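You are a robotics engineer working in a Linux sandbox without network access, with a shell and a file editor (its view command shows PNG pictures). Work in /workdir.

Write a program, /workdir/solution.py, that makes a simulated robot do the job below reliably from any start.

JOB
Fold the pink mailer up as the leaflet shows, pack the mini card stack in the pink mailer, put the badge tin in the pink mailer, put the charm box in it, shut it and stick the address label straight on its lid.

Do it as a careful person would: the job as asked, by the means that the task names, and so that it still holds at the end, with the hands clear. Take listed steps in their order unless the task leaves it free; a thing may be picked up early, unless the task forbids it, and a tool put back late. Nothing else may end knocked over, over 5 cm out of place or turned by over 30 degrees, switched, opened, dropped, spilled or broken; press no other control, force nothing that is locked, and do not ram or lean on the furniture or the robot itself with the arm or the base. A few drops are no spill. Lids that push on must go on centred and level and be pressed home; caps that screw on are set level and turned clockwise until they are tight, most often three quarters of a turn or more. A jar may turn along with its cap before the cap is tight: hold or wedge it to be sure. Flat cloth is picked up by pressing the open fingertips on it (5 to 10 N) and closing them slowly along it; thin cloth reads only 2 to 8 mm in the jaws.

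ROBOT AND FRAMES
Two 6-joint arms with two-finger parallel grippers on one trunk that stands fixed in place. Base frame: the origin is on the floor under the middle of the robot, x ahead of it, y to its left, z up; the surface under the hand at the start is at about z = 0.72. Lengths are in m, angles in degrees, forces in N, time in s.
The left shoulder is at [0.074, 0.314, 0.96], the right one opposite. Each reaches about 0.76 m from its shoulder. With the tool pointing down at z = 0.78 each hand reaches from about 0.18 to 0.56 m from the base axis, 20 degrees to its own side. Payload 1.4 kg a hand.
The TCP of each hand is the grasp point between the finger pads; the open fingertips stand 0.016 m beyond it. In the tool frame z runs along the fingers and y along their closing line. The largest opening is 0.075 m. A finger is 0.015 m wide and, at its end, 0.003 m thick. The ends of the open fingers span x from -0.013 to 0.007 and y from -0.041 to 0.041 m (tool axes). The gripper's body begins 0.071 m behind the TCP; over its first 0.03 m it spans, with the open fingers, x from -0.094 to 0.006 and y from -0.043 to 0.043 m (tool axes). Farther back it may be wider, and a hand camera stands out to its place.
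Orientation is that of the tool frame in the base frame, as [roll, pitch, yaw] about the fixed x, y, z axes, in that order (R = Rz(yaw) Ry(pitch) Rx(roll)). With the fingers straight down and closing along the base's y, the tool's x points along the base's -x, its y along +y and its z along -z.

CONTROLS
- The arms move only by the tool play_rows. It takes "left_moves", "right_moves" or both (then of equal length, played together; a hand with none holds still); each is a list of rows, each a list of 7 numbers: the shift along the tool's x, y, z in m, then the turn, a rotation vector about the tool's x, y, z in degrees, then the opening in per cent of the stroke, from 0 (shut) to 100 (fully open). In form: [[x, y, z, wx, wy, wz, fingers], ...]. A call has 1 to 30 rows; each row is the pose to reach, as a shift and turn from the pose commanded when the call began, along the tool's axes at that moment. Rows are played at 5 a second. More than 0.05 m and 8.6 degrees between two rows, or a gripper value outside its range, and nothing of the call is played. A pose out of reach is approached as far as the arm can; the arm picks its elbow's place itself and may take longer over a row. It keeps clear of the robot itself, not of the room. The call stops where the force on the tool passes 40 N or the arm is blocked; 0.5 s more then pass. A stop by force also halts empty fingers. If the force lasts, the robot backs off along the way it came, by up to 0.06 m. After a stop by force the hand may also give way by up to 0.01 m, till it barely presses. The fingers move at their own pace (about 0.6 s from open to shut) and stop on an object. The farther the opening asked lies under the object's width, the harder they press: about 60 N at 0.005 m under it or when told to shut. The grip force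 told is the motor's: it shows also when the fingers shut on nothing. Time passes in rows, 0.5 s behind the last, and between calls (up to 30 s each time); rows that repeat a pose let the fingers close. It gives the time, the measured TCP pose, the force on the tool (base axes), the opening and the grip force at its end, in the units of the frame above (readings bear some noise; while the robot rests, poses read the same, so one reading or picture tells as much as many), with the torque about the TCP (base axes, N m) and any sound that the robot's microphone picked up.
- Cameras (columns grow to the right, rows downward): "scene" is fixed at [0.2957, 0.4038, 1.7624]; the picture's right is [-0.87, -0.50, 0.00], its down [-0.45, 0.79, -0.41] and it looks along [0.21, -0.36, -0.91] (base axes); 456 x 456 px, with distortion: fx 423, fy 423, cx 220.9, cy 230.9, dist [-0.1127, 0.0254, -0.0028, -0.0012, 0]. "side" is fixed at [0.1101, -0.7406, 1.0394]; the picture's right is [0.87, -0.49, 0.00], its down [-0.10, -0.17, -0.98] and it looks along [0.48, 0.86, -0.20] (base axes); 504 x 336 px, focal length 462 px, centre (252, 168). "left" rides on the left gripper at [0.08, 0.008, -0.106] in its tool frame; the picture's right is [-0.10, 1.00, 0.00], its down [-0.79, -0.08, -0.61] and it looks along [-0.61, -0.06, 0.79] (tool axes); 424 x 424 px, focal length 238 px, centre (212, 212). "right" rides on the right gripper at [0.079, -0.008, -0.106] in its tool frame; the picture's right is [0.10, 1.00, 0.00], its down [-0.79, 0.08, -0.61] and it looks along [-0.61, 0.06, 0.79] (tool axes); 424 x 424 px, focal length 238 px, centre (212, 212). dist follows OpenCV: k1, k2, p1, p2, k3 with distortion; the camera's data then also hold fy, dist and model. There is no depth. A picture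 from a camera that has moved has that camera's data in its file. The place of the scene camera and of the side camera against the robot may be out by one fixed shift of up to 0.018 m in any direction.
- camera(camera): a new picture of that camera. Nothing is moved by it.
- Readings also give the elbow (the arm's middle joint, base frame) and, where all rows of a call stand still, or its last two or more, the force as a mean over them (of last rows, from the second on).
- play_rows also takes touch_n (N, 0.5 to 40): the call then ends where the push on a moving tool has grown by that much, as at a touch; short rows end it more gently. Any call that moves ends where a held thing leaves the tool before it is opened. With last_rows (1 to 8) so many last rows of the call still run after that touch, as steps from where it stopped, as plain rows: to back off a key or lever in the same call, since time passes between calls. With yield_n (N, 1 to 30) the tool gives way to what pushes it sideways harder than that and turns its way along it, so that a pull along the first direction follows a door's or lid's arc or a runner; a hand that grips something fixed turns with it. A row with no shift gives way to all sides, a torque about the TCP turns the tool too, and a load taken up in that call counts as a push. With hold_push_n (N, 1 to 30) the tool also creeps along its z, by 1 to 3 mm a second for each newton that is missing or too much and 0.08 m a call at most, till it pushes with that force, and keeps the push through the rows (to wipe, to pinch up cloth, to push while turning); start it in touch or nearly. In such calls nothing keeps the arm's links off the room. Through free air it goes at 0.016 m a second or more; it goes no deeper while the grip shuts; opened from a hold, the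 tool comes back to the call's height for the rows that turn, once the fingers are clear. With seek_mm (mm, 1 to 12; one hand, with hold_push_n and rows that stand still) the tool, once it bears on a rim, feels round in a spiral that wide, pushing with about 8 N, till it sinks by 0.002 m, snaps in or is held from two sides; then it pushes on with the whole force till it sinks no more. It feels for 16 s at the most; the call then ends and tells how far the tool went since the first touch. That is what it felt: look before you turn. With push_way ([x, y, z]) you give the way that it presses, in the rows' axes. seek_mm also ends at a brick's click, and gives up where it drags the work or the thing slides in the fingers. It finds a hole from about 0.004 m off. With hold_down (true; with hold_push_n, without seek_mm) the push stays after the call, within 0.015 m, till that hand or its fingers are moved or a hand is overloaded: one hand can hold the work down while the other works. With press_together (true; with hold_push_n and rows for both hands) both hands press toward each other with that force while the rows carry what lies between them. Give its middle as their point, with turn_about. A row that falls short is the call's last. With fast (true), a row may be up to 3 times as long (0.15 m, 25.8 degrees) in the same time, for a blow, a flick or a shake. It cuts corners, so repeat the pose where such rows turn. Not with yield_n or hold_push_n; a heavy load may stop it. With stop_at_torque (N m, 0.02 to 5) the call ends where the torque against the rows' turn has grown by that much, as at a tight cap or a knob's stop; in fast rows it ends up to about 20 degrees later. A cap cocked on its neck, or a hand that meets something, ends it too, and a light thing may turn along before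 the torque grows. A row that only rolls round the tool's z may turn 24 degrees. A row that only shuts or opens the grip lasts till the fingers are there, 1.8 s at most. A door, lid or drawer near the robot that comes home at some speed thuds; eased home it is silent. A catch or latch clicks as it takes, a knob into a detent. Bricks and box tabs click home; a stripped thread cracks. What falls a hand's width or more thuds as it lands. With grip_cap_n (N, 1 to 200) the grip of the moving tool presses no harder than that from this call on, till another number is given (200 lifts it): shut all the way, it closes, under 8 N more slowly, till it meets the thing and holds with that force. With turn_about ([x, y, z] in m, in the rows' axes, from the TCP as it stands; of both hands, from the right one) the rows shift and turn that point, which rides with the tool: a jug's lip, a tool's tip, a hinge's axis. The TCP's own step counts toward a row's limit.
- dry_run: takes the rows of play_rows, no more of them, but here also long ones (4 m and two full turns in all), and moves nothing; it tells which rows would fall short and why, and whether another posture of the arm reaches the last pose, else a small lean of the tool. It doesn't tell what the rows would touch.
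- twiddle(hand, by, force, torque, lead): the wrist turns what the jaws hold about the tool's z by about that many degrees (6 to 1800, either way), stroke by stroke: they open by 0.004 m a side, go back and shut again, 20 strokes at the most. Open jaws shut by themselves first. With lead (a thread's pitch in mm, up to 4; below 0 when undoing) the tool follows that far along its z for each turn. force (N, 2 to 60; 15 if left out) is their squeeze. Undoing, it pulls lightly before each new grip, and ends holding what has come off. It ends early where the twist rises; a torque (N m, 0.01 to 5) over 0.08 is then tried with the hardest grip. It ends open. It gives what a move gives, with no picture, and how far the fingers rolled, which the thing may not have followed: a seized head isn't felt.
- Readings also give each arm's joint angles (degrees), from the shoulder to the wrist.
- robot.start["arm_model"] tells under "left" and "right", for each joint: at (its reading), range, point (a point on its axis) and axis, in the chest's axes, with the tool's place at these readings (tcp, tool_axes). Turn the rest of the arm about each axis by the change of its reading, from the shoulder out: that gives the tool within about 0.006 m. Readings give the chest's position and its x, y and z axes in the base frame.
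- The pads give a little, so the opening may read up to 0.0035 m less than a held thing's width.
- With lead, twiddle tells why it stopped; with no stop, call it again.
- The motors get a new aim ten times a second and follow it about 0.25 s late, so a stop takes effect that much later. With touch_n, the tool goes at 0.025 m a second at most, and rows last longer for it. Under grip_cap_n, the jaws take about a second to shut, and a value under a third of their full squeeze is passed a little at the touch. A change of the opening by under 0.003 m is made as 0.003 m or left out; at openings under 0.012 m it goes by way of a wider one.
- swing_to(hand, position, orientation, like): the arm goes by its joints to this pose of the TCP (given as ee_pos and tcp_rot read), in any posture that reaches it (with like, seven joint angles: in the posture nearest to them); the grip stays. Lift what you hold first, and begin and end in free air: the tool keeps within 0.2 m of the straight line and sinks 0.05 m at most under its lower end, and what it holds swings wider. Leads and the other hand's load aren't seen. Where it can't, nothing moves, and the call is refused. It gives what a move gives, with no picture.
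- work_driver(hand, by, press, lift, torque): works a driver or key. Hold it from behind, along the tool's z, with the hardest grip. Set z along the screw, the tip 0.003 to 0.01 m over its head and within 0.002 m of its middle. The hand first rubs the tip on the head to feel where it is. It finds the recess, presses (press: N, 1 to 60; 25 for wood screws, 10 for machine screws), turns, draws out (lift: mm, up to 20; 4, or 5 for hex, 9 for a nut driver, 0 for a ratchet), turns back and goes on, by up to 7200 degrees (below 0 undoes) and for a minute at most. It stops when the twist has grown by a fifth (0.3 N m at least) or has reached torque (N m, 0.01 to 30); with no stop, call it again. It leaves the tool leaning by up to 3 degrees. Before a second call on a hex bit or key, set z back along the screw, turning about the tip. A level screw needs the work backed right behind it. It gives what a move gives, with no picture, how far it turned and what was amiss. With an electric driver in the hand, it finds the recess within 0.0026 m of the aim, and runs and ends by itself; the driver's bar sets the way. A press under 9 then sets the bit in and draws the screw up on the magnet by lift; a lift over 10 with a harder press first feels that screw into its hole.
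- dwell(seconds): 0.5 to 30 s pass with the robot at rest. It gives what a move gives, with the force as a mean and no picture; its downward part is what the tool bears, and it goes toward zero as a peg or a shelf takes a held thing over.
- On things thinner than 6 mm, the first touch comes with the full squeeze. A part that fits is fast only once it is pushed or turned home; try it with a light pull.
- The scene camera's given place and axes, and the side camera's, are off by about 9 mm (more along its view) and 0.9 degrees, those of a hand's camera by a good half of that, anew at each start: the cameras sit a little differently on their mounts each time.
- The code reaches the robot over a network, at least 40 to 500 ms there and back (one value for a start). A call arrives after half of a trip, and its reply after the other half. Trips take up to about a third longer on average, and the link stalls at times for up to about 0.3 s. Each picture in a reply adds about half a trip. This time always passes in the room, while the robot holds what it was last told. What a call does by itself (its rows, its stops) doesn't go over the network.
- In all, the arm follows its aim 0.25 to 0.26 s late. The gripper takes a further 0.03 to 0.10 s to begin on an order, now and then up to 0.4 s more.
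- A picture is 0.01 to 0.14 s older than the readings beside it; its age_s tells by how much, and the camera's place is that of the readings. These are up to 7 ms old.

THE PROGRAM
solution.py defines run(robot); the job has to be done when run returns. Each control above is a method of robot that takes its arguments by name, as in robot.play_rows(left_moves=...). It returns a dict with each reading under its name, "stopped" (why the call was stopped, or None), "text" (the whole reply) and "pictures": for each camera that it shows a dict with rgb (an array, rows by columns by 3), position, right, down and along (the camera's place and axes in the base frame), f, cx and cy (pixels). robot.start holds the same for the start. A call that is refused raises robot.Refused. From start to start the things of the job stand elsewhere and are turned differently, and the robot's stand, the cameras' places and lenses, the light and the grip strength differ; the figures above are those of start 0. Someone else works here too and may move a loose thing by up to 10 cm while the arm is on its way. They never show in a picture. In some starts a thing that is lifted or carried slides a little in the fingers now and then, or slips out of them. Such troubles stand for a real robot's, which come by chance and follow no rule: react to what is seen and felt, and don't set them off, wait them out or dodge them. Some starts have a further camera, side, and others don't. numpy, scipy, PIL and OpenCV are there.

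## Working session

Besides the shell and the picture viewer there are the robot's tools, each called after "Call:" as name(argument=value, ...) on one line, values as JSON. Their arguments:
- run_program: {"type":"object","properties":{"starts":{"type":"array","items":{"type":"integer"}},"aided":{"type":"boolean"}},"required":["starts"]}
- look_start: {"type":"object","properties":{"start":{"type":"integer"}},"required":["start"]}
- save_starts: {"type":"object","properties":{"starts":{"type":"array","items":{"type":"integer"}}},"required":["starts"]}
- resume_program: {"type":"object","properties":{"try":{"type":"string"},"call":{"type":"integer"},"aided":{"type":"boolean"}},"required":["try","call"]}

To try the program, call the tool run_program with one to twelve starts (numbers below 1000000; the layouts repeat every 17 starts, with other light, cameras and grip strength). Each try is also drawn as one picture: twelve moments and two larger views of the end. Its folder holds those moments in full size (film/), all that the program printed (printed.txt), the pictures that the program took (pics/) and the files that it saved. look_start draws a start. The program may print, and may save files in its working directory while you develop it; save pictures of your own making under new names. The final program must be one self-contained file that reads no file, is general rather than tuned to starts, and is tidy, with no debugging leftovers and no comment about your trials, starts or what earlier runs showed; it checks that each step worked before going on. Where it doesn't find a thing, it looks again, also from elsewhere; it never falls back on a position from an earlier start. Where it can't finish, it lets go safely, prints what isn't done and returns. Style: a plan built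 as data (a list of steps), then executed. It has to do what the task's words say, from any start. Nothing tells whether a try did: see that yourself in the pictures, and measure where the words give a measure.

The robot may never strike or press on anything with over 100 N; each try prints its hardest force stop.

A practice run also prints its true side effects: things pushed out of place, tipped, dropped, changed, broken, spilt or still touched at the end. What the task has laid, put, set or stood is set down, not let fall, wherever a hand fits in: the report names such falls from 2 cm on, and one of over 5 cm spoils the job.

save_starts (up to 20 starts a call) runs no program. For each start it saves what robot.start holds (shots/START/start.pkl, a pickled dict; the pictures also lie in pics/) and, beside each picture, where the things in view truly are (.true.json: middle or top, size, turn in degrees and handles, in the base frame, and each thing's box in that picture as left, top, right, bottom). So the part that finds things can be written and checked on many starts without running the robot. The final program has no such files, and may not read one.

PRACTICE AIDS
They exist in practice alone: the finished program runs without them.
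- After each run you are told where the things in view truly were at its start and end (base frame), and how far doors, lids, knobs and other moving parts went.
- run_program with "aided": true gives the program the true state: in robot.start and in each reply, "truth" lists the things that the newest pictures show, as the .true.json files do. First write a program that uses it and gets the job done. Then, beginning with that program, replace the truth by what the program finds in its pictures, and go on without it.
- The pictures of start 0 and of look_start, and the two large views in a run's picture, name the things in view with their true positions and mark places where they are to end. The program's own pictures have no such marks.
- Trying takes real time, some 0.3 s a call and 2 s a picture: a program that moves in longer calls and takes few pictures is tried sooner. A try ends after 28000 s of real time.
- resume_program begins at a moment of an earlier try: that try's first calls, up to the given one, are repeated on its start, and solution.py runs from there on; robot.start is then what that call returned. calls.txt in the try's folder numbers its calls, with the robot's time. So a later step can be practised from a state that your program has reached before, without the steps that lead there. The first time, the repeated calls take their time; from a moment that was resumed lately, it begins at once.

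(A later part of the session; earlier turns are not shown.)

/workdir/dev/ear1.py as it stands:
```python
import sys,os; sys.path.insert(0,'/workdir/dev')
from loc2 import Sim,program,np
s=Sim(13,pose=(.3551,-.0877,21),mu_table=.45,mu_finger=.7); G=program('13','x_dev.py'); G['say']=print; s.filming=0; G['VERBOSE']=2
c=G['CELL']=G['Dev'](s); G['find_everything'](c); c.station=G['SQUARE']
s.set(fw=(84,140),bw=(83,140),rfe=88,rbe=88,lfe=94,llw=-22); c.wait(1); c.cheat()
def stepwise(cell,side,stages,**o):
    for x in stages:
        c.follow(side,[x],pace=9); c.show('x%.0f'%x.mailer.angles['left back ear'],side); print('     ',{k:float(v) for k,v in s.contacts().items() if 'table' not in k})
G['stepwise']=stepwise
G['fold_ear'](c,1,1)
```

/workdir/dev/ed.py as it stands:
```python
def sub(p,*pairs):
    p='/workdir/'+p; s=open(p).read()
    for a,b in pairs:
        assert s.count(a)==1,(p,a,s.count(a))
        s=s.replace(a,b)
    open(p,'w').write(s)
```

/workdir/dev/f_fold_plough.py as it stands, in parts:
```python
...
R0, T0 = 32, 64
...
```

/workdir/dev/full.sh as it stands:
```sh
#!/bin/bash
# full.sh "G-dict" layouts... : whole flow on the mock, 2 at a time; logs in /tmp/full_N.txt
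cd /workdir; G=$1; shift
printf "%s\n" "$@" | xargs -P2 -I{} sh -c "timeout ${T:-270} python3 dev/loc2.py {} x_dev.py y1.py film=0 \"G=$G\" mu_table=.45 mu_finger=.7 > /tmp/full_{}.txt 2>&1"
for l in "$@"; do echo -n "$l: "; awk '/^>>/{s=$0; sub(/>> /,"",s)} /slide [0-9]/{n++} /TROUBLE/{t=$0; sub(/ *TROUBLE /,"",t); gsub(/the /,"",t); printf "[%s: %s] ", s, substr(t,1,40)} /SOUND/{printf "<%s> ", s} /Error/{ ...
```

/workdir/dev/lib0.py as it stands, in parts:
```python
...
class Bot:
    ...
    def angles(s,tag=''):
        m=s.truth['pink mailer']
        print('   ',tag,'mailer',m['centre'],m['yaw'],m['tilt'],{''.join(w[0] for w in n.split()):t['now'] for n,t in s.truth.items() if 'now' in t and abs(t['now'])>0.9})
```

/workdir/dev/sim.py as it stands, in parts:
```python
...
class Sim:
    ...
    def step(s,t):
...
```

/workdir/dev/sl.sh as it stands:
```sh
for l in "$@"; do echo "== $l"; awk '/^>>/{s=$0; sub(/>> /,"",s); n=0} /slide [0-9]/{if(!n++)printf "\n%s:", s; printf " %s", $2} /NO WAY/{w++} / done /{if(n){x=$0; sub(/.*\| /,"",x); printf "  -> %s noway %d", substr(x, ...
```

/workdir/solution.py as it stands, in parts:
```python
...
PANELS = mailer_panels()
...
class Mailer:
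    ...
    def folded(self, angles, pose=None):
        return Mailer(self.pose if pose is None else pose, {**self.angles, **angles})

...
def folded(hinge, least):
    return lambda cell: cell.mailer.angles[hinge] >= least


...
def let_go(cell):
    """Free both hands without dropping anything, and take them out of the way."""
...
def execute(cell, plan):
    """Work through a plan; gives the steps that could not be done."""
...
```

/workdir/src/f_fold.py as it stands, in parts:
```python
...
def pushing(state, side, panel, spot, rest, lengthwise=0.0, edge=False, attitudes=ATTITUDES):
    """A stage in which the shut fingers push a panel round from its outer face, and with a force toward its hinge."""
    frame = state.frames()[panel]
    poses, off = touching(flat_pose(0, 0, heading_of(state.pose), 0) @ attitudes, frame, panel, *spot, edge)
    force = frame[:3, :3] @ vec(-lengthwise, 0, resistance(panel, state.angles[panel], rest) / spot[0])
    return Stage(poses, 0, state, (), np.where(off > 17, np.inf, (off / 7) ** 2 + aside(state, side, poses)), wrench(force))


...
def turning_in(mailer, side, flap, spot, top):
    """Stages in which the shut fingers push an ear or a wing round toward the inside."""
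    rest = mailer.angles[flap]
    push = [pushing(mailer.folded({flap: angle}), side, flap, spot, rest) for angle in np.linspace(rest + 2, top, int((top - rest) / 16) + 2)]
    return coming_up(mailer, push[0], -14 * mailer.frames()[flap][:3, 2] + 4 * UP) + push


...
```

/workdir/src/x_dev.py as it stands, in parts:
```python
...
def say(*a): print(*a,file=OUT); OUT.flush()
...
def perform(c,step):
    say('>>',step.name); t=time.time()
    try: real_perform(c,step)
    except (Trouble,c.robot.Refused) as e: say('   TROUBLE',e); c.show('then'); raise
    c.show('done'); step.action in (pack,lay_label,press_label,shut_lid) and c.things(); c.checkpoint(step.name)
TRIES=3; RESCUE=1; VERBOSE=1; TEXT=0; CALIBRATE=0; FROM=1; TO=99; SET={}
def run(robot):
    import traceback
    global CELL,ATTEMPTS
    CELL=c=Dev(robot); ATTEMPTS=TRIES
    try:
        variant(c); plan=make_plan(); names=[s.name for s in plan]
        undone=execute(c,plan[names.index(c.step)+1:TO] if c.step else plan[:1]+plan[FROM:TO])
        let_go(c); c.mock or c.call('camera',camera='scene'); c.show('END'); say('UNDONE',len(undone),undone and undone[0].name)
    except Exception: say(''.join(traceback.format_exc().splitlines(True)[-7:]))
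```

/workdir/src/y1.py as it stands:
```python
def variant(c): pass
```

```bash
cd /workdir/dev; python3 - <<'E'
from ed import sub
sub('src/f_fold.py',("""    rest = mailer.angles[flap]
    push = [pushing(mailer.folded({flap: angle}), side, flap, spot, rest) for angle in np.linspace(rest + 2, top, int((top - rest) / 16) + 2)]
""","""    rest, wall = mailer.angles[flap], mailer.angles["back wall"]
    give = 8 * (PANELS[flap].parent == "back wall")
    push = [pushing(mailer.folded({flap: angle, "back wall": wall + give * np.interp(angle, (0, 15, 75, 110), (0, 1, 1, 0))}), side, flap, spot, rest)
            for angle in np.linspace(rest + 2, top, int((top - rest) / 16) + 2)]
"""))
sub('src/x_dev.py',("""        let_go(c); c.mock or""","""        while undone and not c.mock and names.index(undone[0].name)>=names.index('roll the left inner wall in') and undone[1:]:
            say('SKIP',undone[0].name); undone=execute(c,undone[1:])
        let_go(c); c.mock or"""),
("    say('>>',step.name); t=time.time()\n","    say('>>',step.name,'[%.0f min, cpu %.0f s]'%((time.time()-T0)/60,time.process_time())); t=time.time()\n    if time.time()-T0>LIMIT*60: raise TimeoutError('time')\n"),
("TRIES=3;","T0=time.time(); LIMIT=92; TRIES=3;"))
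E
sed -i 's/sub(\/>> \/,"",s)/sub(\/>> \/,"",s); sub(\/ \\[.*\/,"",s)/' full.sh sl.sh; cd ..; timeout 100 python3 dev/ear1.py | grep -v "^      {" | cut -c1-230 | sed -n '1,3p;7,9p;14,16p'; python3 dev/mk2.py x_dev.py y1.py; grep -c "" solution.py; rm -rf dev/src_051; cp -r src dev/src_051;  (T=60 dev/full.sh "{'TRIES':2,'TO':5}" 2 5)
```

```text
   thread left 0.7s room 16 effort 33 {'mailer': (-8, 12)} 0/-80/48 0/-60/48 20/-60/48 40/-60/48
   thread right 0.8s room 27 effort 28 {'beam': (-4, 0), 'mailer': (-8, 0)} 0/22/36
   thread left 1.0s room 16 effort 33 {'mailer': (-8, 12)} 0/-80/48 0/-60/48 20/-60/48 40/-60/48
#10 t22 x17 tip[ 47.7 120.8  16.3] err[-0.9  1.2 -2.2] F[ 6.5 -0.8 -5.3] w-0.0 lag [8. 1.] | [355.2 -87.6 721.4] 21.0 0.0 fw=78 bw=86 lfe=89 lbe=20 llw=-22 rfe=83 rbe=83
#11 t23 x32 tip[ 39.8 117.7  17.4] err[ 0.5  0.3 -1. ] F[ 6.1 -1.4 -6.2] w-0.0 lag [8. 1.] | [355.2 -87.6 721.4] 21.0 0.0 fw=78 bw=86 lfe=88 lbe=34 llw=-22 rfe=83 rbe=83
#12 t24 x47 tip[ 30.6 111.5  19.4] err[-0.5 -1.7  1. ] F[ 4.9 -1.5 -5.5] w-0.0 lag [7. 1.] | [355.2 -87.6 721.4] 21.0 0.0 fw=78 bw=86 lfe=88 lbe=52 llw=-22 rfe=82 rbe=82
#17 t30 x123 tip[26.  70.  22.2] err[ 2.2  1.  -0.1] F[-0.2  5.4  4.3] w-0.0 lag [6. 1.] | [355.2 -87.6 721.4] 21.0 0.0 fw=77 bw=77 lfe=87 lbe=123 llw=-22 rfe=82 rbe=82
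#18 t31 x138 tip[30.4 63.8 21.3] err[ 1.9  1.7 -0.4] F[-4.1  4.4  4.9] w-0.0 lag [7. 1.] | [355.2 -87.6 721.4] 21.0 0.0 fw=77 bw=77 lfe=87 lbe=137 llw=-22 rfe=82 rbe=82
#19 t32 x153 tip[36.6 59.3 20.4] err[ 2.6  2.4 -0.6] F[-4.1  4.   5.8] w-0.0 lag [6. 1.] | [355.2 -87.6 721.4] 21.0 0.0 fw=77 bw=75 lfe=87 lbe=152 llw=-22 rfe=81 rbe=82
2582
2: END raise the back wall t144 slides 5
5: END raise the back wall t163 slides 5
```

Call:
run_program(starts=[85,35,19,20,38,74,25,27,28,30,31,33], aided=true)

```text
start 85: the program ran to its end; ended at 1691 s after 766 calls; force stops 0; side effects: none; picture: runs/051_start85/film.png
truly, at the start (base frame, m): pink mailer middle [0.454, 0.009, 0.721], turned -91.0 degrees; mini card stack middle [0.682, 0.254, 0.734], turned -122.0 degrees; pink mailer inside top [0.458, 0.009, 0.723], turned -91.0 degrees; badge tin middle [0.597, 0.292, 0.734], turned -136.0 degrees; charm box middle [0.543, 0.369, 0.734], turned -131.0 degrees; address label middle [0.491, -0.324, 0.795], turned -122.0 degrees; pink mailer right front ear middle [0.372, -0.098, 0.721], turned to -0.0 degrees (shut 90.0, open 0.0); pink mailer front wall middle [0.372, 0.01, 0.721], turned to 0.0 degrees (shut 90.0, open 0.0); pink mailer right outer wall middle [0.453, -0.111, 0.721], turned to -0.0 degrees (shut 90.0, open 0.0); pink mailer right wall top middle [0.453, -0.146, 0.721], turned to -0.0 degrees (shut 90.0, open 0.0); pink mailer right inner wall middle [0.453, -0.18, 0.721], turned to -0.0 degrees (shut 90.0, open 0.0); pink mailer right back ear middle [0.535, -0.099, 0.721], turned to 0.0 degrees (shut 90.0, open 0.0); pink mailer left front ear middle [0.374, 0.117, 0.721], turned to -0.0 degrees (shut 90.0, open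 0.0); pink mailer back wall middle [0.538, 0.008, 0.721], turned to -0.0 degrees (shut 90.0, open 0.0); pink mailer left outer wall middle [0.455, 0.129, 0.721], turned to -0.0 degrees (shut 90.0, open 0.0); pink mailer left wall top middle [0.456, 0.164, 0.721], turned to -0.0 degrees (shut 90.0, open 0.0)
truly, at the end (base frame, m): pink mailer middle [0.426, -0.174, 0.721], turned -108.0 degrees; mini card stack middle [0.436, -0.162, 0.731], turned 75.0 degrees; pink mailer inside top [0.43, -0.175, 0.723], turned -108.0 degrees; badge tin middle [0.433, -0.174, 0.747], turned 155.0 degrees; charm box middle [0.429, -0.174, 0.763], turned 74.0 degrees; address label middle [0.491, -0.324, 0.795], turned -122.0 degrees; pink mailer right lid wing middle [0.421, -0.249, 0.829], turned to 99.1 degrees (shut 90.0, open 0.0); pink mailer right wall top middle [0.4, -0.255, 0.785], turned to 90.1 degrees (shut 90.0, open 0.0); pink mailer right outer wall middle [0.399, -0.258, 0.753], turned to 89.6 degrees (shut 90.0, open 0.0); pink mailer right front ear middle [0.372, -0.246, 0.752], turned to 89.4 degrees (shut 90.0, open 0.0); pink mailer right inner wall middle [0.401, -0.252, 0.754], turned to 89.2 degrees (shut 90.0, open 0.0); pink mailer right back ear middle [0.427, -0.264, 0.751], turned to 89.5 degrees (shut 90.0, open 0.0); label feeder middle [0.528, -0.347, 0.757], turned -122.0 degrees; pink mailer tuck flap middle [0.429, -0.175, 0.887], turned to 67.8 degrees (shut 90.0, open 0.0); pink mailer lid middle [0.464, -0.186, 0.833], turned to 10.1 degrees (shut 90.0, open 0.0); pink mailer front wall middle [0.377, -0.158, 0.753], turned to 89.5 degrees (shut 90.0, open 0.0)
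truly, parts that move: pink mailer right front ear turns from 90 (shut) to 0 (open) degrees: -0 at the start, -8.6 to 147 on the way, 89.4 at the end; pink mailer front wall turns from 90 (shut) to 0 (open) degrees: 0 at the start, 0 to 139.1 on the way, 89.5 at the end; pink mailer right outer wall turns from 90 (shut) to 0 (open) degrees: -0 at the start, -0 to 90.6 on the way, 89.6 at the end; pink mailer right wall top turns from 90 (shut) to 0 (open) degrees: -0 at the start, -0 to 99.6 on the way, 90.1 at the end; pink mailer right inner wall turns from 90 (shut) to 0 (open) degrees: -0 at the start, -0.1 to 121.5 on the way, 89.2 at the end; pink mailer right back ear turns from 90 (shut) to 0 (open) degrees: 0 at the start, -25.2 to 150.6 on the way, 89.5 at the end; pink mailer left front ear turns from 90 (shut) to 0 (open) degrees: -0 at the start, -8.6 to 158.5 on the way, 89.4 at the end; pink mailer back wall turns from 90 (shut) to 0 (open) degrees: -0 at the start, -0.1 to 145.5 on the way, 91.2 at the end
Trouble as I tried to roll the left inner wall in: the left hand cannot reach along its way
Trouble as I tried to roll the right inner wall in: it has not come out as it should
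Trouble as I tried to roll the right inner wall in: the arms cannot get at the work
Trouble as I tried to roll the right inner wall in: the arms cannot get at the work
Trouble as I tried to pack the mini card stack: the mini card stack is not seen in the mailer
Trouble as I tried to shut the lid: a move ended early (stopped in row 3 (right hand): the held thing left the tool; the commanded pose is now the measured one)
Trouble as I tried to shut the lid: the arms cannot get at the work
Trouble as I tried to shut the lid: the arms cannot get at the work
Trouble as I tried to lay the label on the lid: the arms cannot get at the work
Trouble as I tried to lay the label on the lid: the arms cannot get at the work
Trouble as I tried to lay the label on the lid: the arms cannot get at the work
Trouble as I tried to press the label on: the label is not seen on the lid
Trouble as I tried to press the label on: the label is not seen on the lid
Trouble as I tried to press the label on: the label is not seen on the lid

start 35: the program ran to its end; ended at 1603 s after 837 calls; force stops 2, the hardest at 44 N; side effects: none; picture: runs/051_start35/film.png
truly, at the start (base frame, m): pink mailer middle [0.466, -0.103, 0.721], turned -82.0 degrees; mini card stack middle [0.611, 0.164, 0.734], turned -114.0 degrees; pink mailer inside top [0.47, -0.102, 0.723], turned -82.0 degrees; badge tin middle [0.522, 0.188, 0.734], turned -128.0 degrees; charm box middle [0.456, 0.257, 0.734], turned -123.0 degrees; address label middle [0.518, -0.432, 0.795], turned -119.0 degrees; pink mailer front wall middle [0.384, -0.114, 0.721], turned to 0.0 degrees (shut 90.0, open 0.0); pink mailer right front ear middle [0.399, -0.22, 0.721], turned to -0.0 degrees (shut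 90.0, open 0.0); pink mailer left front ear middle [0.371, -0.007, 0.721], turned to -0.0 degrees (shut 90.0, open 0.0); pink mailer right outer wall middle [0.482, -0.222, 0.721], turned to -0.0 degrees (shut 90.0, open 0.0); pink mailer right wall top middle [0.486, -0.256, 0.721], turned to -0.0 degrees (shut 90.0, open 0.0); pink mailer left outer wall middle [0.45, 0.016, 0.721], turned to -0.0 degrees (shut 90.0, open 0.0); pink mailer right inner wall middle [0.491, -0.29, 0.721], turned to -0.0 degrees (shut 90.0, open 0.0); pink mailer left wall top middle [0.445, 0.051, 0.721], turned to -0.0 degrees (shut 90.0, open 0.0); pink mailer back wall middle [0.548, -0.092, 0.721], turned to -0.0 degrees (shut 90.0, open 0.0); pink mailer right back ear middle [0.561, -0.198, 0.721], turned to 0.0 degrees (shut 90.0, open 0.0)
truly, at the end (base frame, m): pink mailer middle [0.421, -0.126, 0.721], turned -72.0 degrees; mini card stack middle [0.425, -0.12, 0.731], turned 109.0 degrees; pink mailer inside top [0.425, -0.125, 0.723], turned -72.0 degrees; badge tin middle [0.426, -0.122, 0.747], turned -171.0 degrees; charm box middle [0.429, -0.131, 0.763], turned 107.0 degrees; address label middle [0.415, -0.146, 0.784], turned -71.0 degrees; label feeder middle [0.557, -0.453, 0.757], turned -119.0 degrees; pink mailer right front ear middle [0.42, -0.216, 0.752], turned to 89.5 degrees (shut 90.0, open 0.0); pink mailer right wall top middle [0.448, -0.207, 0.784], turned to 92.0 degrees (shut 90.0, open 0.0); pink mailer right outer wall middle [0.449, -0.21, 0.753], turned to 89.6 degrees (shut 90.0, open 0.0); pink mailer right inner wall middle [0.446, -0.204, 0.754], turned to 87.4 degrees (shut 90.0, open 0.0); pink mailer right lid wing middle [0.445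, -0.194, 0.76], turned to 101.7 degrees (shut 90.0, open 0.0); pink mailer right back ear middle [0.474, -0.198, 0.751], turned to 89.5 degrees (shut 90.0, open 0.0); pink mailer front wall middle [0.372, -0.142, 0.753], turned to 89.3 degrees (shut 90.0, open 0.0); pink mailer tuck flap middle [0.374, -0.141, 0.752], turned to 88.1 degrees (shut 90.0, open 0.0)
truly, parts that move: pink mailer front wall turns from 90 (shut) to 0 (open) degrees: 0 at the start, 0 to 137.8 on the way, 89.3 at the end; pink mailer right front ear turns from 90 (shut) to 0 (open) degrees: -0 at the start, -6 to 156.1 on the way, 89.5 at the end; pink mailer left front ear turns from 90 (shut) to 0 (open) degrees: -0 at the start, -6 to 160.5 on the way, 89.5 at the end; pink mailer right outer wall turns from 90 (shut) to 0 (open) degrees: -0 at the start, -0 to 90.4 on the way, 89.6 at the end; pink mailer right wall top turns from 90 (shut) to 0 (open) degrees: -0 at the start, -0 to 99.5 on the way, 92 at the end; pink mailer left outer wall turns from 90 (shut) to 0 (open) degrees: -0 at the start, -0 to 90.5 on the way, 89.6 at the end; pink mailer right inner wall turns from 90 (shut) to 0 (open) degrees: -0 at the start, -0 to 111.5 on the way, 87.4 at the end; pink mailer left wall top turns from 90 (shut) to 0 (open) degrees: -0 at the start, -0.1 to 99.5 on the way, 86.6 at the end
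Trouble as I tried to loosen the left wing: it has not come out as it should
Trouble as I tried to roll the right inner wall in: a move fell short
Trouble as I tried to shut the lid: a move ended early (stopped in row 6 (right hand): the held thing left the tool; the commanded pose is now the measured one)
Trouble as I tried to shut the lid: the mailer has moved
Trouble as I tried to lay the label on the lid: the label is not in the fingers

start 19: the program ran to its end; ended at 1560 s after 745 calls; force stops 0; side effects: none; picture: runs/051_start19/film.png
truly, at the start (base frame, m): pink mailer middle [0.266, -0.216, 0.721], turned -66.0 degrees; mini card stack middle [0.551, 0.203, 0.734], turned -61.0 degrees; pink mailer inside top [0.27, -0.214, 0.723], turned -66.0 degrees; badge tin middle [0.478, 0.147, 0.734], turned -75.0 degrees; charm box middle [0.384, 0.135, 0.734], turned -70.0 degrees; address label middle [0.43, -0.528, 0.795], turned -102.0 degrees; pink mailer back wall middle [0.342, -0.183, 0.721], turned to -0.0 degrees (shut 90.0, open 0.0); pink mailer left outer wall middle [0.218, -0.106, 0.721], turned to -0.0 degrees (shut 90.0, open 0.0); pink mailer left back ear middle [0.298, -0.085, 0.721], turned to 0.0 degrees (shut 90.0, open 0.0); pink mailer front wall middle [0.19, -0.249, 0.721], turned to 0.0 degrees (shut 90.0, open 0.0); pink mailer left wall top middle [0.204, -0.074, 0.721], turned to -0.0 degrees (shut 90.0, open 0.0); pink mailer left front ear middle [0.148, -0.15, 0.721], turned to -0.0 degrees (shut 90.0, open 0.0); pink mailer lid middle [0.417, -0.15, 0.721], turned to -0.0 degrees (shut 90.0, open 0.0); pink mailer right back ear middle [0.384, -0.282, 0.721], turned to 0.0 degrees (shut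 90.0, open 0.0); pink mailer right outer wall middle [0.314, -0.326, 0.721], turned to -0.0 degrees (shut 90.0, open 0.0); pink mailer left inner wall middle [0.19, -0.043, 0.721], turned to -0.0 degrees (shut 90.0, open 0.0)
truly, at the end (base frame, m): pink mailer middle [0.4, -0.301, 0.721], turned -119.0 degrees; mini card stack middle [0.408, -0.291, 0.731], turned -119.0 degrees; pink mailer inside top [0.403, -0.303, 0.723], turned -119.0 degrees; badge tin middle [0.403, -0.303, 0.747], turned 140.0 degrees; charm box middle [0.402, -0.309, 0.763], turned -119.0 degrees; address label middle [0.43, -0.528, 0.795], turned -102.0 degrees; pink mailer right lid wing middle [0.375, -0.37, 0.824], turned to 102.3 degrees (shut 90.0, open 0.0); pink mailer right wall top middle [0.358, -0.376, 0.784], turned to 93.5 degrees (shut 90.0, open 0.0); pink mailer right outer wall middle [0.357, -0.378, 0.753], turned to 89.6 degrees (shut 90.0, open 0.0); pink mailer right front ear middle [0.333, -0.361, 0.752], turned to 89.4 degrees (shut 90.0, open 0.0); pink mailer right inner wall middle [0.36, -0.372, 0.753], turned to 85.8 degrees (shut 90.0, open 0.0); pink mailer right back ear middle [0.383, -0.389, 0.751], turned to 89.5 degrees (shut 90.0, open 0.0); pink mailer tuck flap middle [0.389, -0.295, 0.879], turned to 68.0 degrees (shut 90.0, open 0.0); pink mailer lid middle [0.429, -0.317, 0.831], turned to 18.9 degrees (shut 90.0, open 0.0); label feeder middle [0.473, -0.538, 0.757], turned -102.0 degrees; pink mailer front wall middle [0.354, -0.276, 0.753], turned to 89.5 degrees (shut 90.0, open 0.0)
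truly, parts that move: pink mailer back wall turns from 90 (shut) to 0 (open) degrees: -0 at the start, -0.1 to 145.1 on the way, 91.1 at the end; pink mailer left outer wall turns from 90 (shut) to 0 (open) degrees: -0 at the start, -0 to 90.4 on the way, 89.6 at the end; pink mailer left back ear turns from 90 (shut) to 0 (open) degrees: 0 at the start, -24 to 151.9 on the way, 89.5 at the end; pink mailer front wall turns from 90 (shut) to 0 (open) degrees: 0 at the start, 0 to 138.4 on the way, 89.5 at the end; pink mailer left wall top turns from 90 (shut) to 0 (open) degrees: -0 at the start, -0.5 to 99.1 on the way, 86.4 at the end; pink mailer left front ear turns from 90 (shut) to 0 (open) degrees: -0 at the start, -7.3 to 155.6 on the way, 89.5 at the end; pink mailer lid turns from 90 (shut) to 0 (open) degrees: -0 at the start, -11.3 to 35.9 on the way, 18.9 at the end; pink mailer right back ear turns from 90 (shut) to 0 (open) degrees: 0 at the start, -24 to 156.4 on the way, 89.5 at the end
Trouble as I tried to roll the right inner wall in: a move fell short
Trouble as I tried to pack the mini card stack: the mini card stack is not seen in the mailer
Trouble as I tried to shut the lid: a move ended early (stopped in row 7 (right hand): the held thing left the tool; the commanded pose is now the measured one)
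Trouble as I tried to shut the lid: the arms cannot get at the work
Trouble as I tried to shut the lid: the arms cannot get at the work
Trouble as I tried to lay the label on the lid: the arms cannot get at the work
Trouble as I tried to lay the label on the lid: the arms cannot get at the work
Trouble as I tried to lay the label on the lid: the arms cannot get at the work
Trouble as I tried to press the label on: the label is not seen on the lid
Trouble as I tried to press the label on: the label is not seen on the lid
Trouble as I tried to press the label on: the label is not seen on the lid

start 20: the program ran to its end; ended at 1511 s after 717 calls; force stops 0; side effects: none; picture: runs/051_start20/film.png
truly, at the start (base frame, m): pink mailer middle [0.27, -0.141, 0.721], turned -62.0 degrees; mini card stack middle [0.441, 0.16, 0.734], turned -99.0 degrees; pink mailer inside top [0.273, -0.139, 0.723], turned -62.0 degrees; badge tin middle [0.349, 0.16, 0.734], turned -113.0 degrees; charm box middle [0.268, 0.209, 0.734], turned -108.0 degrees; address label middle [0.382, -0.495, 0.795], turned -72.0 degrees; gift project board middle [0.356, 0.19, 0.723], turned -103.0 degrees; pink mailer left lid wing middle [0.367, 0.025, 0.721], turned to 0.0 degrees (shut 90.0, open 0.0); pink mailer left back ear middle [0.291, -0.008, 0.721], turned to 0.0 degrees (shut 90.0, open 0.0); pink mailer left inner wall middle [0.181, 0.026, 0.721], turned to -0.0 degrees (shut 90.0, open 0.0); pink mailer left wall top middle [0.197, -0.004, 0.721], turned to -0.0 degrees (shut 90.0, open 0.0); pink mailer right outer wall middle [0.326, -0.247, 0.721], turned to -0.0 degrees (shut 90.0, open 0.0); pink mailer right wall top middle [0.343,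 -0.277, 0.721], turned to -0.0 degrees (shut 90.0, open 0.0); pink mailer left outer wall middle [0.213, -0.035, 0.721], turned to -0.0 degrees (shut 90.0, open 0.0); pink mailer right front ear middle [0.248, -0.274, 0.721], turned to -0.0 degrees (shut 90.0, open 0.0); pink mailer right inner wall middle [0.359, -0.307, 0.721], turned to -0.0 degrees (shut 90.0, open 0.0)
truly, at the end (base frame, m): pink mailer middle [0.396, -0.046, 0.721], turned -83.0 degrees; mini card stack middle [0.402, -0.037, 0.731], turned -85.0 degrees; pink mailer inside top [0.4, -0.046, 0.723], turned -83.0 degrees; badge tin middle [0.401, -0.048, 0.747], turned 177.0 degrees; charm box middle [0.4, -0.048, 0.763], turned 97.0 degrees; address label middle [0.388, -0.066, 0.783], turned -82.0 degrees; label feeder middle [0.424, -0.481, 0.757], turned -72.0 degrees; gift project board middle [0.356, 0.19, 0.723], turned -103.0 degrees; pink mailer right wall top middle [0.407, -0.131, 0.784], turned to 93.6 degrees (shut 90.0, open 0.0); pink mailer right front ear middle [0.378, -0.134, 0.752], turned to 89.4 degrees (shut 90.0, open 0.0)
truly, parts that move: pink mailer left lid wing turns from 90 (shut) to 0 (open) degrees: 0 at the start, -26.2 to 172 on the way, 102.9 at the end; pink mailer left back ear turns from 90 (shut) to 0 (open) degrees: 0 at the start, -27.9 to 150.1 on the way, 89.5 at the end; pink mailer left inner wall turns from 90 (shut) to 0 (open) degrees: -0 at the start, -0.1 to 110.8 on the way, 89.1 at the end; pink mailer left wall top turns from 90 (shut) to 0 (open) degrees: -0 at the start, -0.1 to 98.8 on the way, 90.1 at the end; pink mailer right outer wall turns from 90 (shut) to 0 (open) degrees: -0 at the start, -0 to 90.4 on the way, 89.6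 at the end; pink mailer right wall top turns from 90 (shut) to 0 (open) degrees: -0 at the start, -0 to 99.7 on the way, 93.6 at the end; pink mailer left outer wall turns from 90 (shut) to 0 (open) degrees: -0 at the start, -0 to 90.4 on the way, 89.6 at the end; pink mailer right front ear turns from 90 (shut) to 0 (open) degrees: -0 at the start, -6.5 to 151.2 on the way, 89.4 at the end

start 38: the program ran to its end; ended at 1722 s after 840 calls; force stops 0; side effects: none; picture: runs/051_start38/film.png
truly, at the start (base frame, m): pink mailer middle [0.464, -0.037, 0.721], turned -104.0 degrees; mini card stack middle [0.553, 0.349, 0.734], turned -85.0 degrees; pink mailer inside top [0.468, -0.038, 0.723], turned -104.0 degrees; badge tin middle [0.463, 0.327, 0.734], turned -99.0 degrees; charm box middle [0.373, 0.356, 0.734], turned -94.0 degrees; address label middle [0.507, -0.438, 0.795], turned -90.0 degrees; label feeder middle [0.551, -0.438, 0.757], turned -90.0 degrees; pink mailer left front ear middle [0.412, 0.087, 0.721], turned to -0.0 degrees (shut 90.0, open 0.0); gift project board middle [0.463, 0.357, 0.723], turned -89.0 degrees; pink mailer right inner wall middle [0.418, -0.22, 0.721], turned to -0.0 degrees (shut 90.0, open 0.0); pink mailer left inner wall middle [0.511, 0.146, 0.721], turned to -0.0 degrees (shut 90.0, open 0.0); pink mailer left wall top middle [0.502, 0.113, 0.721], turned to -0.0 degrees (shut 90.0, open 0.0); pink mailer left outer wall middle [0.494, 0.079, 0.721], turned to -0.0 degrees (shut 90.0, open 0.0); pink mailer right wall top middle [0.426, -0.187, 0.721], turned to -0.0 degrees (shut 90.0, open 0.0); pink mailer front wall middle [0.384, -0.017, 0.721], turned to 0.0 degrees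 (shut 90.0, open 0.0); pink mailer right outer wall middle [0.435, -0.153, 0.721], turned to -0.0 degrees (shut 90.0, open 0.0)
truly, at the end (base frame, m): pink mailer middle [0.416, -0.078, 0.721], turned -86.0 degrees; mini card stack middle [0.419, -0.071, 0.731], turned -88.0 degrees; pink mailer inside top [0.42, -0.078, 0.723], turned -86.0 degrees; badge tin middle [0.42, -0.078, 0.747], turned 174.0 degrees; charm box middle [0.419, -0.08, 0.763], turned 94.0 degrees; address label middle [0.538, -0.451, 0.795], turned -106.0 degrees; gift project board middle [0.463, 0.357, 0.723], turned -89.0 degrees; label feeder middle [0.551, -0.438, 0.757], turned -90.0 degrees; pink mailer right wall top middle [0.421, -0.163, 0.785], turned to 87.2 degrees (shut 90.0, open 0.0); pink mailer right front ear middle [0.392, -0.165, 0.752], turned to 89.4 degrees (shut 90.0, open 0.0); pink mailer right outer wall middle [0.421, -0.166, 0.753], turned to 89.6 degrees (shut 90.0, open 0.0); pink mailer right inner wall middle [0.421, -0.159, 0.754], turned to 92.2 degrees (shut 90.0, open 0.0); pink mailer right lid wing middle [0.422, -0.15, 0.76], turned to 102.8 degrees (shut 90.0, open 0.0); pink mailer right back ear middle [0.449, -0.161, 0.751], turned to 89.5 degrees (shut 90.0, open 0.0)
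truly, parts that move: pink mailer left front ear turns from 90 (shut) to 0 (open) degrees: -0 at the start, -7.4 to 154.7 on the way, 89.4 at the end; pink mailer right inner wall turns from 90 (shut) to 0 (open) degrees: -0 at the start, -0.1 to 120.7 on the way, 92.2 at the end; pink mailer left inner wall turns from 90 (shut) to 0 (open) degrees: -0 at the start, -0.5 to 111.1 on the way, 91.1 at the end; pink mailer left wall top turns from 90 (shut) to 0 (open) degrees: -0 at the start, -0.4 to 99.3 on the way, 88.1 at the end; pink mailer left outer wall turns from 90 (shut) to 0 (open) degrees: -0 at the start, -0 to 90.4 on the way, 89.6 at the end; pink mailer right wall top turns from 90 (shut) to 0 (open) degrees: -0 at the start, -0.1 to 99.6 on the way, 87.2 at the end; pink mailer front wall turns from 90 (shut) to 0 (open) degrees: 0 at the start, 0 to 138.5 on the way, 89.3 at the end; pink mailer right outer wall turns from 90 (shut) to 0 (open) degrees: -0 at the start, -0 to 90.5 on the way, 89.6 at the end
Trouble as I tried to pack the mini card stack: the mini card stack is not in the fingers
Trouble as I tried to pack the mini card stack: the mini card stack is not seen in the mailer
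Trouble as I tried to shut the lid: a move ended early (stopped in row 5 (right hand): the held thing left the tool; the commanded pose is now the measured one)
Trouble as I tried to lay the label on the lid: the label is not in the fingers
Trouble as I tried to lay the label on the lid: the address label is not seen
Trouble as I tried to lay the label on the lid: the address label is not seen
Trouble as I tried to press the label on: the label is not seen on the lid
Trouble as I tried to press the label on: the label is not seen on the lid
Trouble as I tried to press the label on: the label is not seen on the lid

start 74: the program ran to its end; ended at 1607 s after 768 calls; force stops 0; side effects: none; picture: runs/051_start74/film.png
truly, at the start (base frame, m): pink mailer middle [0.379, 0.035, 0.721], turned -98.0 degrees; mini card stack middle [0.535, 0.41, 0.734], turned 20.0 degrees; pink mailer inside top [0.383, 0.034, 0.723], turned -98.0 degrees; badge tin middle [0.579, 0.329, 0.734], turned 6.0 degrees; charm box middle [0.576, 0.234, 0.734], turned 11.0 degrees; address label middle [0.458, -0.385, 0.795], turned -66.0 degrees; pink mailer right front ear middle [0.284, -0.061, 0.721], turned to -0.0 degrees (shut 90.0, open 0.0); pink mailer right outer wall middle [0.363, -0.084, 0.721], turned to -0.0 degrees (shut 90.0, open 0.0); pink mailer right wall top middle [0.358, -0.118, 0.721], turned to -0.0 degrees (shut 90.0, open 0.0); pink mailer right inner wall middle [0.354, -0.152, 0.721], turned to -0.0 degrees (shut 90.0, open 0.0); pink mailer front wall middle [0.297, 0.046, 0.721], turned to 0.0 degrees (shut 90.0, open 0.0); pink mailer right back ear middle [0.445, -0.082, 0.721], turned to 0.0 degrees (shut 90.0, open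 0.0); pink mailer back wall middle [0.461, 0.024, 0.721], turned to -0.0 degrees (shut 90.0, open 0.0); pink mailer left front ear middle [0.312, 0.152, 0.721], turned to -0.0 degrees (shut 90.0, open 0.0); pink mailer right lid wing middle [0.528, -0.086, 0.721], turned to 0.0 degrees (shut 90.0, open 0.0); pink mailer left outer wall middle [0.395, 0.154, 0.721], turned to -0.0 degrees (shut 90.0, open 0.0)
truly, at the end (base frame, m): pink mailer middle [0.401, -0.056, 0.721], turned -90.0 degrees; mini card stack middle [0.408, -0.055, 0.731], turned -89.0 degrees; pink mailer inside top [0.405, -0.056, 0.723], turned -90.0 degrees; badge tin middle [0.405, -0.055, 0.747], turned -8.0 degrees; charm box middle [0.403, -0.059, 0.763], turned -87.0 degrees; address label middle [0.393, -0.071, 0.784], turned -87.0 degrees; label feeder middle [0.498, -0.367, 0.757], turned -66.0 degrees; gift project board middle [0.551, 0.32, 0.723], turned 16.0 degrees; pink mailer right wall top middle [0.402, -0.142, 0.784], turned to 92.3 degrees (shut 90.0, open 0.0); pink mailer right front ear middle [0.372, -0.142, 0.752], turned to 89.5 degrees (shut 90.0, open 0.0); pink mailer right outer wall middle [0.402, -0.145, 0.753], turned to 89.6 degrees (shut 90.0, open 0.0); pink mailer right inner wall middle [0.402, -0.138, 0.754], turned to 87.1 degrees (shut 90.0, open 0.0)
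truly, parts that move: pink mailer right front ear turns from 90 (shut) to 0 (open) degrees: -0 at the start, -7.6 to 156.6 on the way, 89.5 at the end; pink mailer right outer wall turns from 90 (shut) to 0 (open) degrees: -0 at the start, -0 to 90.6 on the way, 89.6 at the end; pink mailer right wall top turns from 90 (shut) to 0 (open) degrees: -0 at the start, -0 to 99.5 on the way, 92.3 at the end; pink mailer right inner wall turns from 90 (shut) to 0 (open) degrees: -0 at the start, -0 to 120.9 on the way, 87.1 at the end; pink mailer front wall turns from 90 (shut) to 0 (open) degrees: 0 at the start, 0 to 138.6 on the way, 89.2 at the end; pink mailer right back ear turns from 90 (shut) to 0 (open) degrees: 0 at the start, -23.1 to 156 on the way, 89.5 at the end; pink mailer back wall turns from 90 (shut) to 0 (open) degrees: -0 at the start, -0.1 to 144.7 on the way, 91.2 at the end; pink mailer left front ear turns from 90 (shut) to 0 (open) degrees: -0 at the start, -7.6 to 156.2 on the way, 89.5 at the end
Trouble as I tried to roll the right inner wall in: it has not come out as it should
Trouble as I tried to roll the right inner wall in: the arms cannot get at the work
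Trouble as I tried to roll the right inner wall in: the arms cannot get at the work
Trouble as I tried to shut the lid: a move ended early (stopped in row 6 (right hand): the held thing left the tool; the commanded pose is now the measured one)
Trouble as I tried to shut the lid: the mailer has moved

start 25: the program ran to its end; ended at 1871 s after 859 calls; force stops 0; side effects: mini card stack was let fall 2 cm into its place; picture: runs/051_start25/film.png
truly, at the start (base frame, m): pink mailer middle [0.42, -0.17, 0.721], turned -105.0 degrees; mini card stack middle [0.36, 0.145, 0.734], turned 112.0 degrees; pink mailer inside top [0.423, -0.171, 0.723], turned -105.0 degrees; badge tin middle [0.44, 0.191, 0.734], turned 98.0 degrees; charm box middle [0.534, 0.19, 0.734], turned 103.0 degrees; address label middle [0.456, -0.515, 0.795], turned -55.0 degrees; pink mailer right front ear middle [0.313, -0.253, 0.721], turned to -0.0 degrees (shut 90.0, open 0.0); pink mailer front wall middle [0.34, -0.148, 0.721], turned to 0.0 degrees (shut 90.0, open 0.0); pink mailer right outer wall middle [0.389, -0.286, 0.721], turned to -0.0 degrees (shut 90.0, open 0.0); pink mailer right wall top middle [0.38, -0.319, 0.721], turned to -0.0 degrees (shut 90.0, open 0.0); pink mailer right inner wall middle [0.371, -0.352, 0.721], turned to -0.0 degrees (shut 90.0, open 0.0); pink mailer right back ear middle [0.471, -0.295, 0.721], turned to 0.0 degrees (shut 90.0, open 0.0); pink mailer left front ear middle [0.368, -0.045, 0.721], turned to -0.0 degrees (shut 90.0, open 0.0); pink mailer back wall middle [0.5, -0.191, 0.721], turned to -0.0 degrees (shut 90.0, open 0.0); pink mailer left outer wall middle [0.45, -0.054, 0.721], turned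 to -0.0 degrees (shut 90.0, open 0.0); pink mailer left inner wall middle [0.468, 0.013, 0.721], turned to -0.0 degrees (shut 90.0, open 0.0)
truly, at the end (base frame, m): pink mailer middle [0.42, -0.364, 0.721], turned -148.0 degrees; mini card stack middle [0.415, -0.389, 0.731], turned 32.0 degrees; pink mailer inside top [0.422, -0.368, 0.723], turned -148.0 degrees; badge tin middle [0.416, -0.378, 0.747], turned -76.0 degrees; charm box middle [0.416, -0.37, 0.763], turned -147.0 degrees; address label middle [0.456, -0.515, 0.795], turned -55.0 degrees; pink mailer right lid wing middle [0.365, -0.413, 0.825], turned to 102.6 degrees (shut 90.0, open 0.0); pink mailer right wall top middle [0.347, -0.409, 0.785], turned to 89.1 degrees (shut 90.0, open 0.0); pink mailer tuck flap middle [0.415, -0.357, 0.882], turned to 64.9 degrees (shut 90.0, open 0.0); pink mailer right back ear middle [0.362, -0.433, 0.751], turned to 89.5 degrees (shut 90.0, open 0.0); pink mailer right outer wall middle [0.344, -0.411, 0.753], turned to 89.6 degrees (shut 90.0, open 0.0); pink mailer lid middle [0.438, -0.394, 0.832], turned to 16.9 degrees (shut 90.0, open 0.0); pink mailer right inner wall middle [0.35, -0.407, 0.754], turned to 90.3 degrees (shut 90.0, open 0.0); pink mailer right front ear middle [0.332, -0.384, 0.752], turned to 89.4 degrees (shut 90.0, open 0.0); pink mailer back wall middle [0.446, -0.408, 0.753], turned to 91.2 degrees (shut 90.0, open 0.0); label feeder middle [0.492, -0.49, 0.757], turned -55.0 degrees
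truly, parts that move: pink mailer right front ear turns from 90 (shut) to 0 (open) degrees: -0 at the start, -2.3 to 154 on the way, 89.4 at the end; pink mailer front wall turns from 90 (shut) to 0 (open) degrees: 0 at the start, 0 to 135.6 on the way, 88.7 at the end; pink mailer right outer wall turns from 90 (shut) to 0 (open) degrees: -0 at the start, -0 to 90.5 on the way, 89.6 at the end; pink mailer right wall top turns from 90 (shut) to 0 (open) degrees: -0 at the start, -0 to 98.8 on the way, 89.1 at the end; pink mailer right inner wall turns from 90 (shut) to 0 (open) degrees: -0 at the start, -0.1 to 110.2 on the way, 90.3 at the end; pink mailer right back ear turns from 90 (shut) to 0 (open) degrees: 0 at the start, -26.2 to 156.1 on the way, 89.5 at the end; pink mailer left front ear turns from 90 (shut) to 0 (open) degrees: -0 at the start, -2.3 to 154.6 on the way, 91.6 at the end; pink mailer back wall turns from 90 (shut) to 0 (open) degrees: -0 at the start, -0.1 to 145.9 on the way, 91.2 at the end
Trouble as I tried to loosen the left wing: the arms cannot get at the work
Trouble as I tried to crease the front wall: it has not come out as it should
Trouble as I tried to crease the front wall: it has not come out as it should
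Trouble as I tried to roll the left inner wall in: the left hand cannot reach along its way
Trouble as I tried to roll the left inner wall in: the left hand cannot reach along its way
Trouble as I tried to roll the left inner wall in: the left hand cannot reach along its way
Trouble as I tried to raise the right outer wall: no clear way for the right hand
Trouble as I tried to roll the right inner wall in: it has not come out as it should
Trouble as I tried to roll the right inner wall in: the arms cannot get at the work
Trouble as I tried to roll the right inner wall in: the arms cannot get at the work
Trouble as I tried to shut the lid: a move ended early (stopped in row 5 (right hand): the held thing left the tool; the commanded pose is now the measured one)
Trouble as I tried to shut the lid: the arms cannot get at the work
Trouble as I tried to shut the lid: the arms cannot get at the work
Trouble as I tried to lay the label on the lid: the arms cannot get at the work
Trouble as I tried to lay the label on the lid: the arms cannot get at the work
Trouble as I tried to lay the label on the lid: the arms cannot get at the work
Trouble as I tried to press the label on: the label is not seen on the lid
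Trouble as I tried to press the label on: the label is not seen on the lid
Trouble as I tried to press the label on: the label is not seen on the lid

start 27: the program ran to its end; ended at 1566 s after 786 calls; force stops 1, the hardest at 40 N; side effects: none; picture: runs/051_start27/film.png
truly, at the start (base frame, m): pink mailer middle [0.343, -0.035, 0.721], turned -111.0 degrees; mini card stack middle [0.353, 0.382, 0.734], turned 81.0 degrees; pink mailer inside top [0.347, -0.036, 0.723], turned -111.0 degrees; badge tin middle [0.445, 0.382, 0.734], turned 67.0 degrees; charm box middle [0.526, 0.333, 0.734], turned 72.0 degrees; address label middle [0.381, -0.304, 0.795], turned -101.0 degrees; gift project board middle [0.438, 0.353, 0.723], turned 77.0 degrees; pink mailer front wall middle [0.266, -0.005, 0.721], turned to 0.0 degrees (shut 90.0, open 0.0); pink mailer right front ear middle [0.228, -0.106, 0.721], turned to -0.0 degrees (shut 90.0, open 0.0); pink mailer left inner wall middle [0.411, 0.142, 0.721], turned to -0.0 degrees (shut 90.0, open 0.0); pink mailer left front ear middle [0.306, 0.095, 0.721], turned to -0.0 degrees (shut 90.0, open 0.0); pink mailer right outer wall middle [0.3, -0.147, 0.721], turned to -0.0 degrees (shut 90.0, open 0.0); pink mailer left wall top middle [0.399, 0.11, 0.721], turned to -0.0 degrees (shut 90.0, open 0.0); pink mailer right wall top middle [0.288, -0.179, 0.721], turned to -0.0 degrees (shut 90.0, open 0.0); pink mailer left outer wall middle [0.386, 0.077, 0.721], turned to -0.0 degrees (shut 90.0, open 0.0); pink mailer back wall middle [0.421, -0.065, 0.721], turned to -0.0 degrees (shut 90.0, open 0.0)
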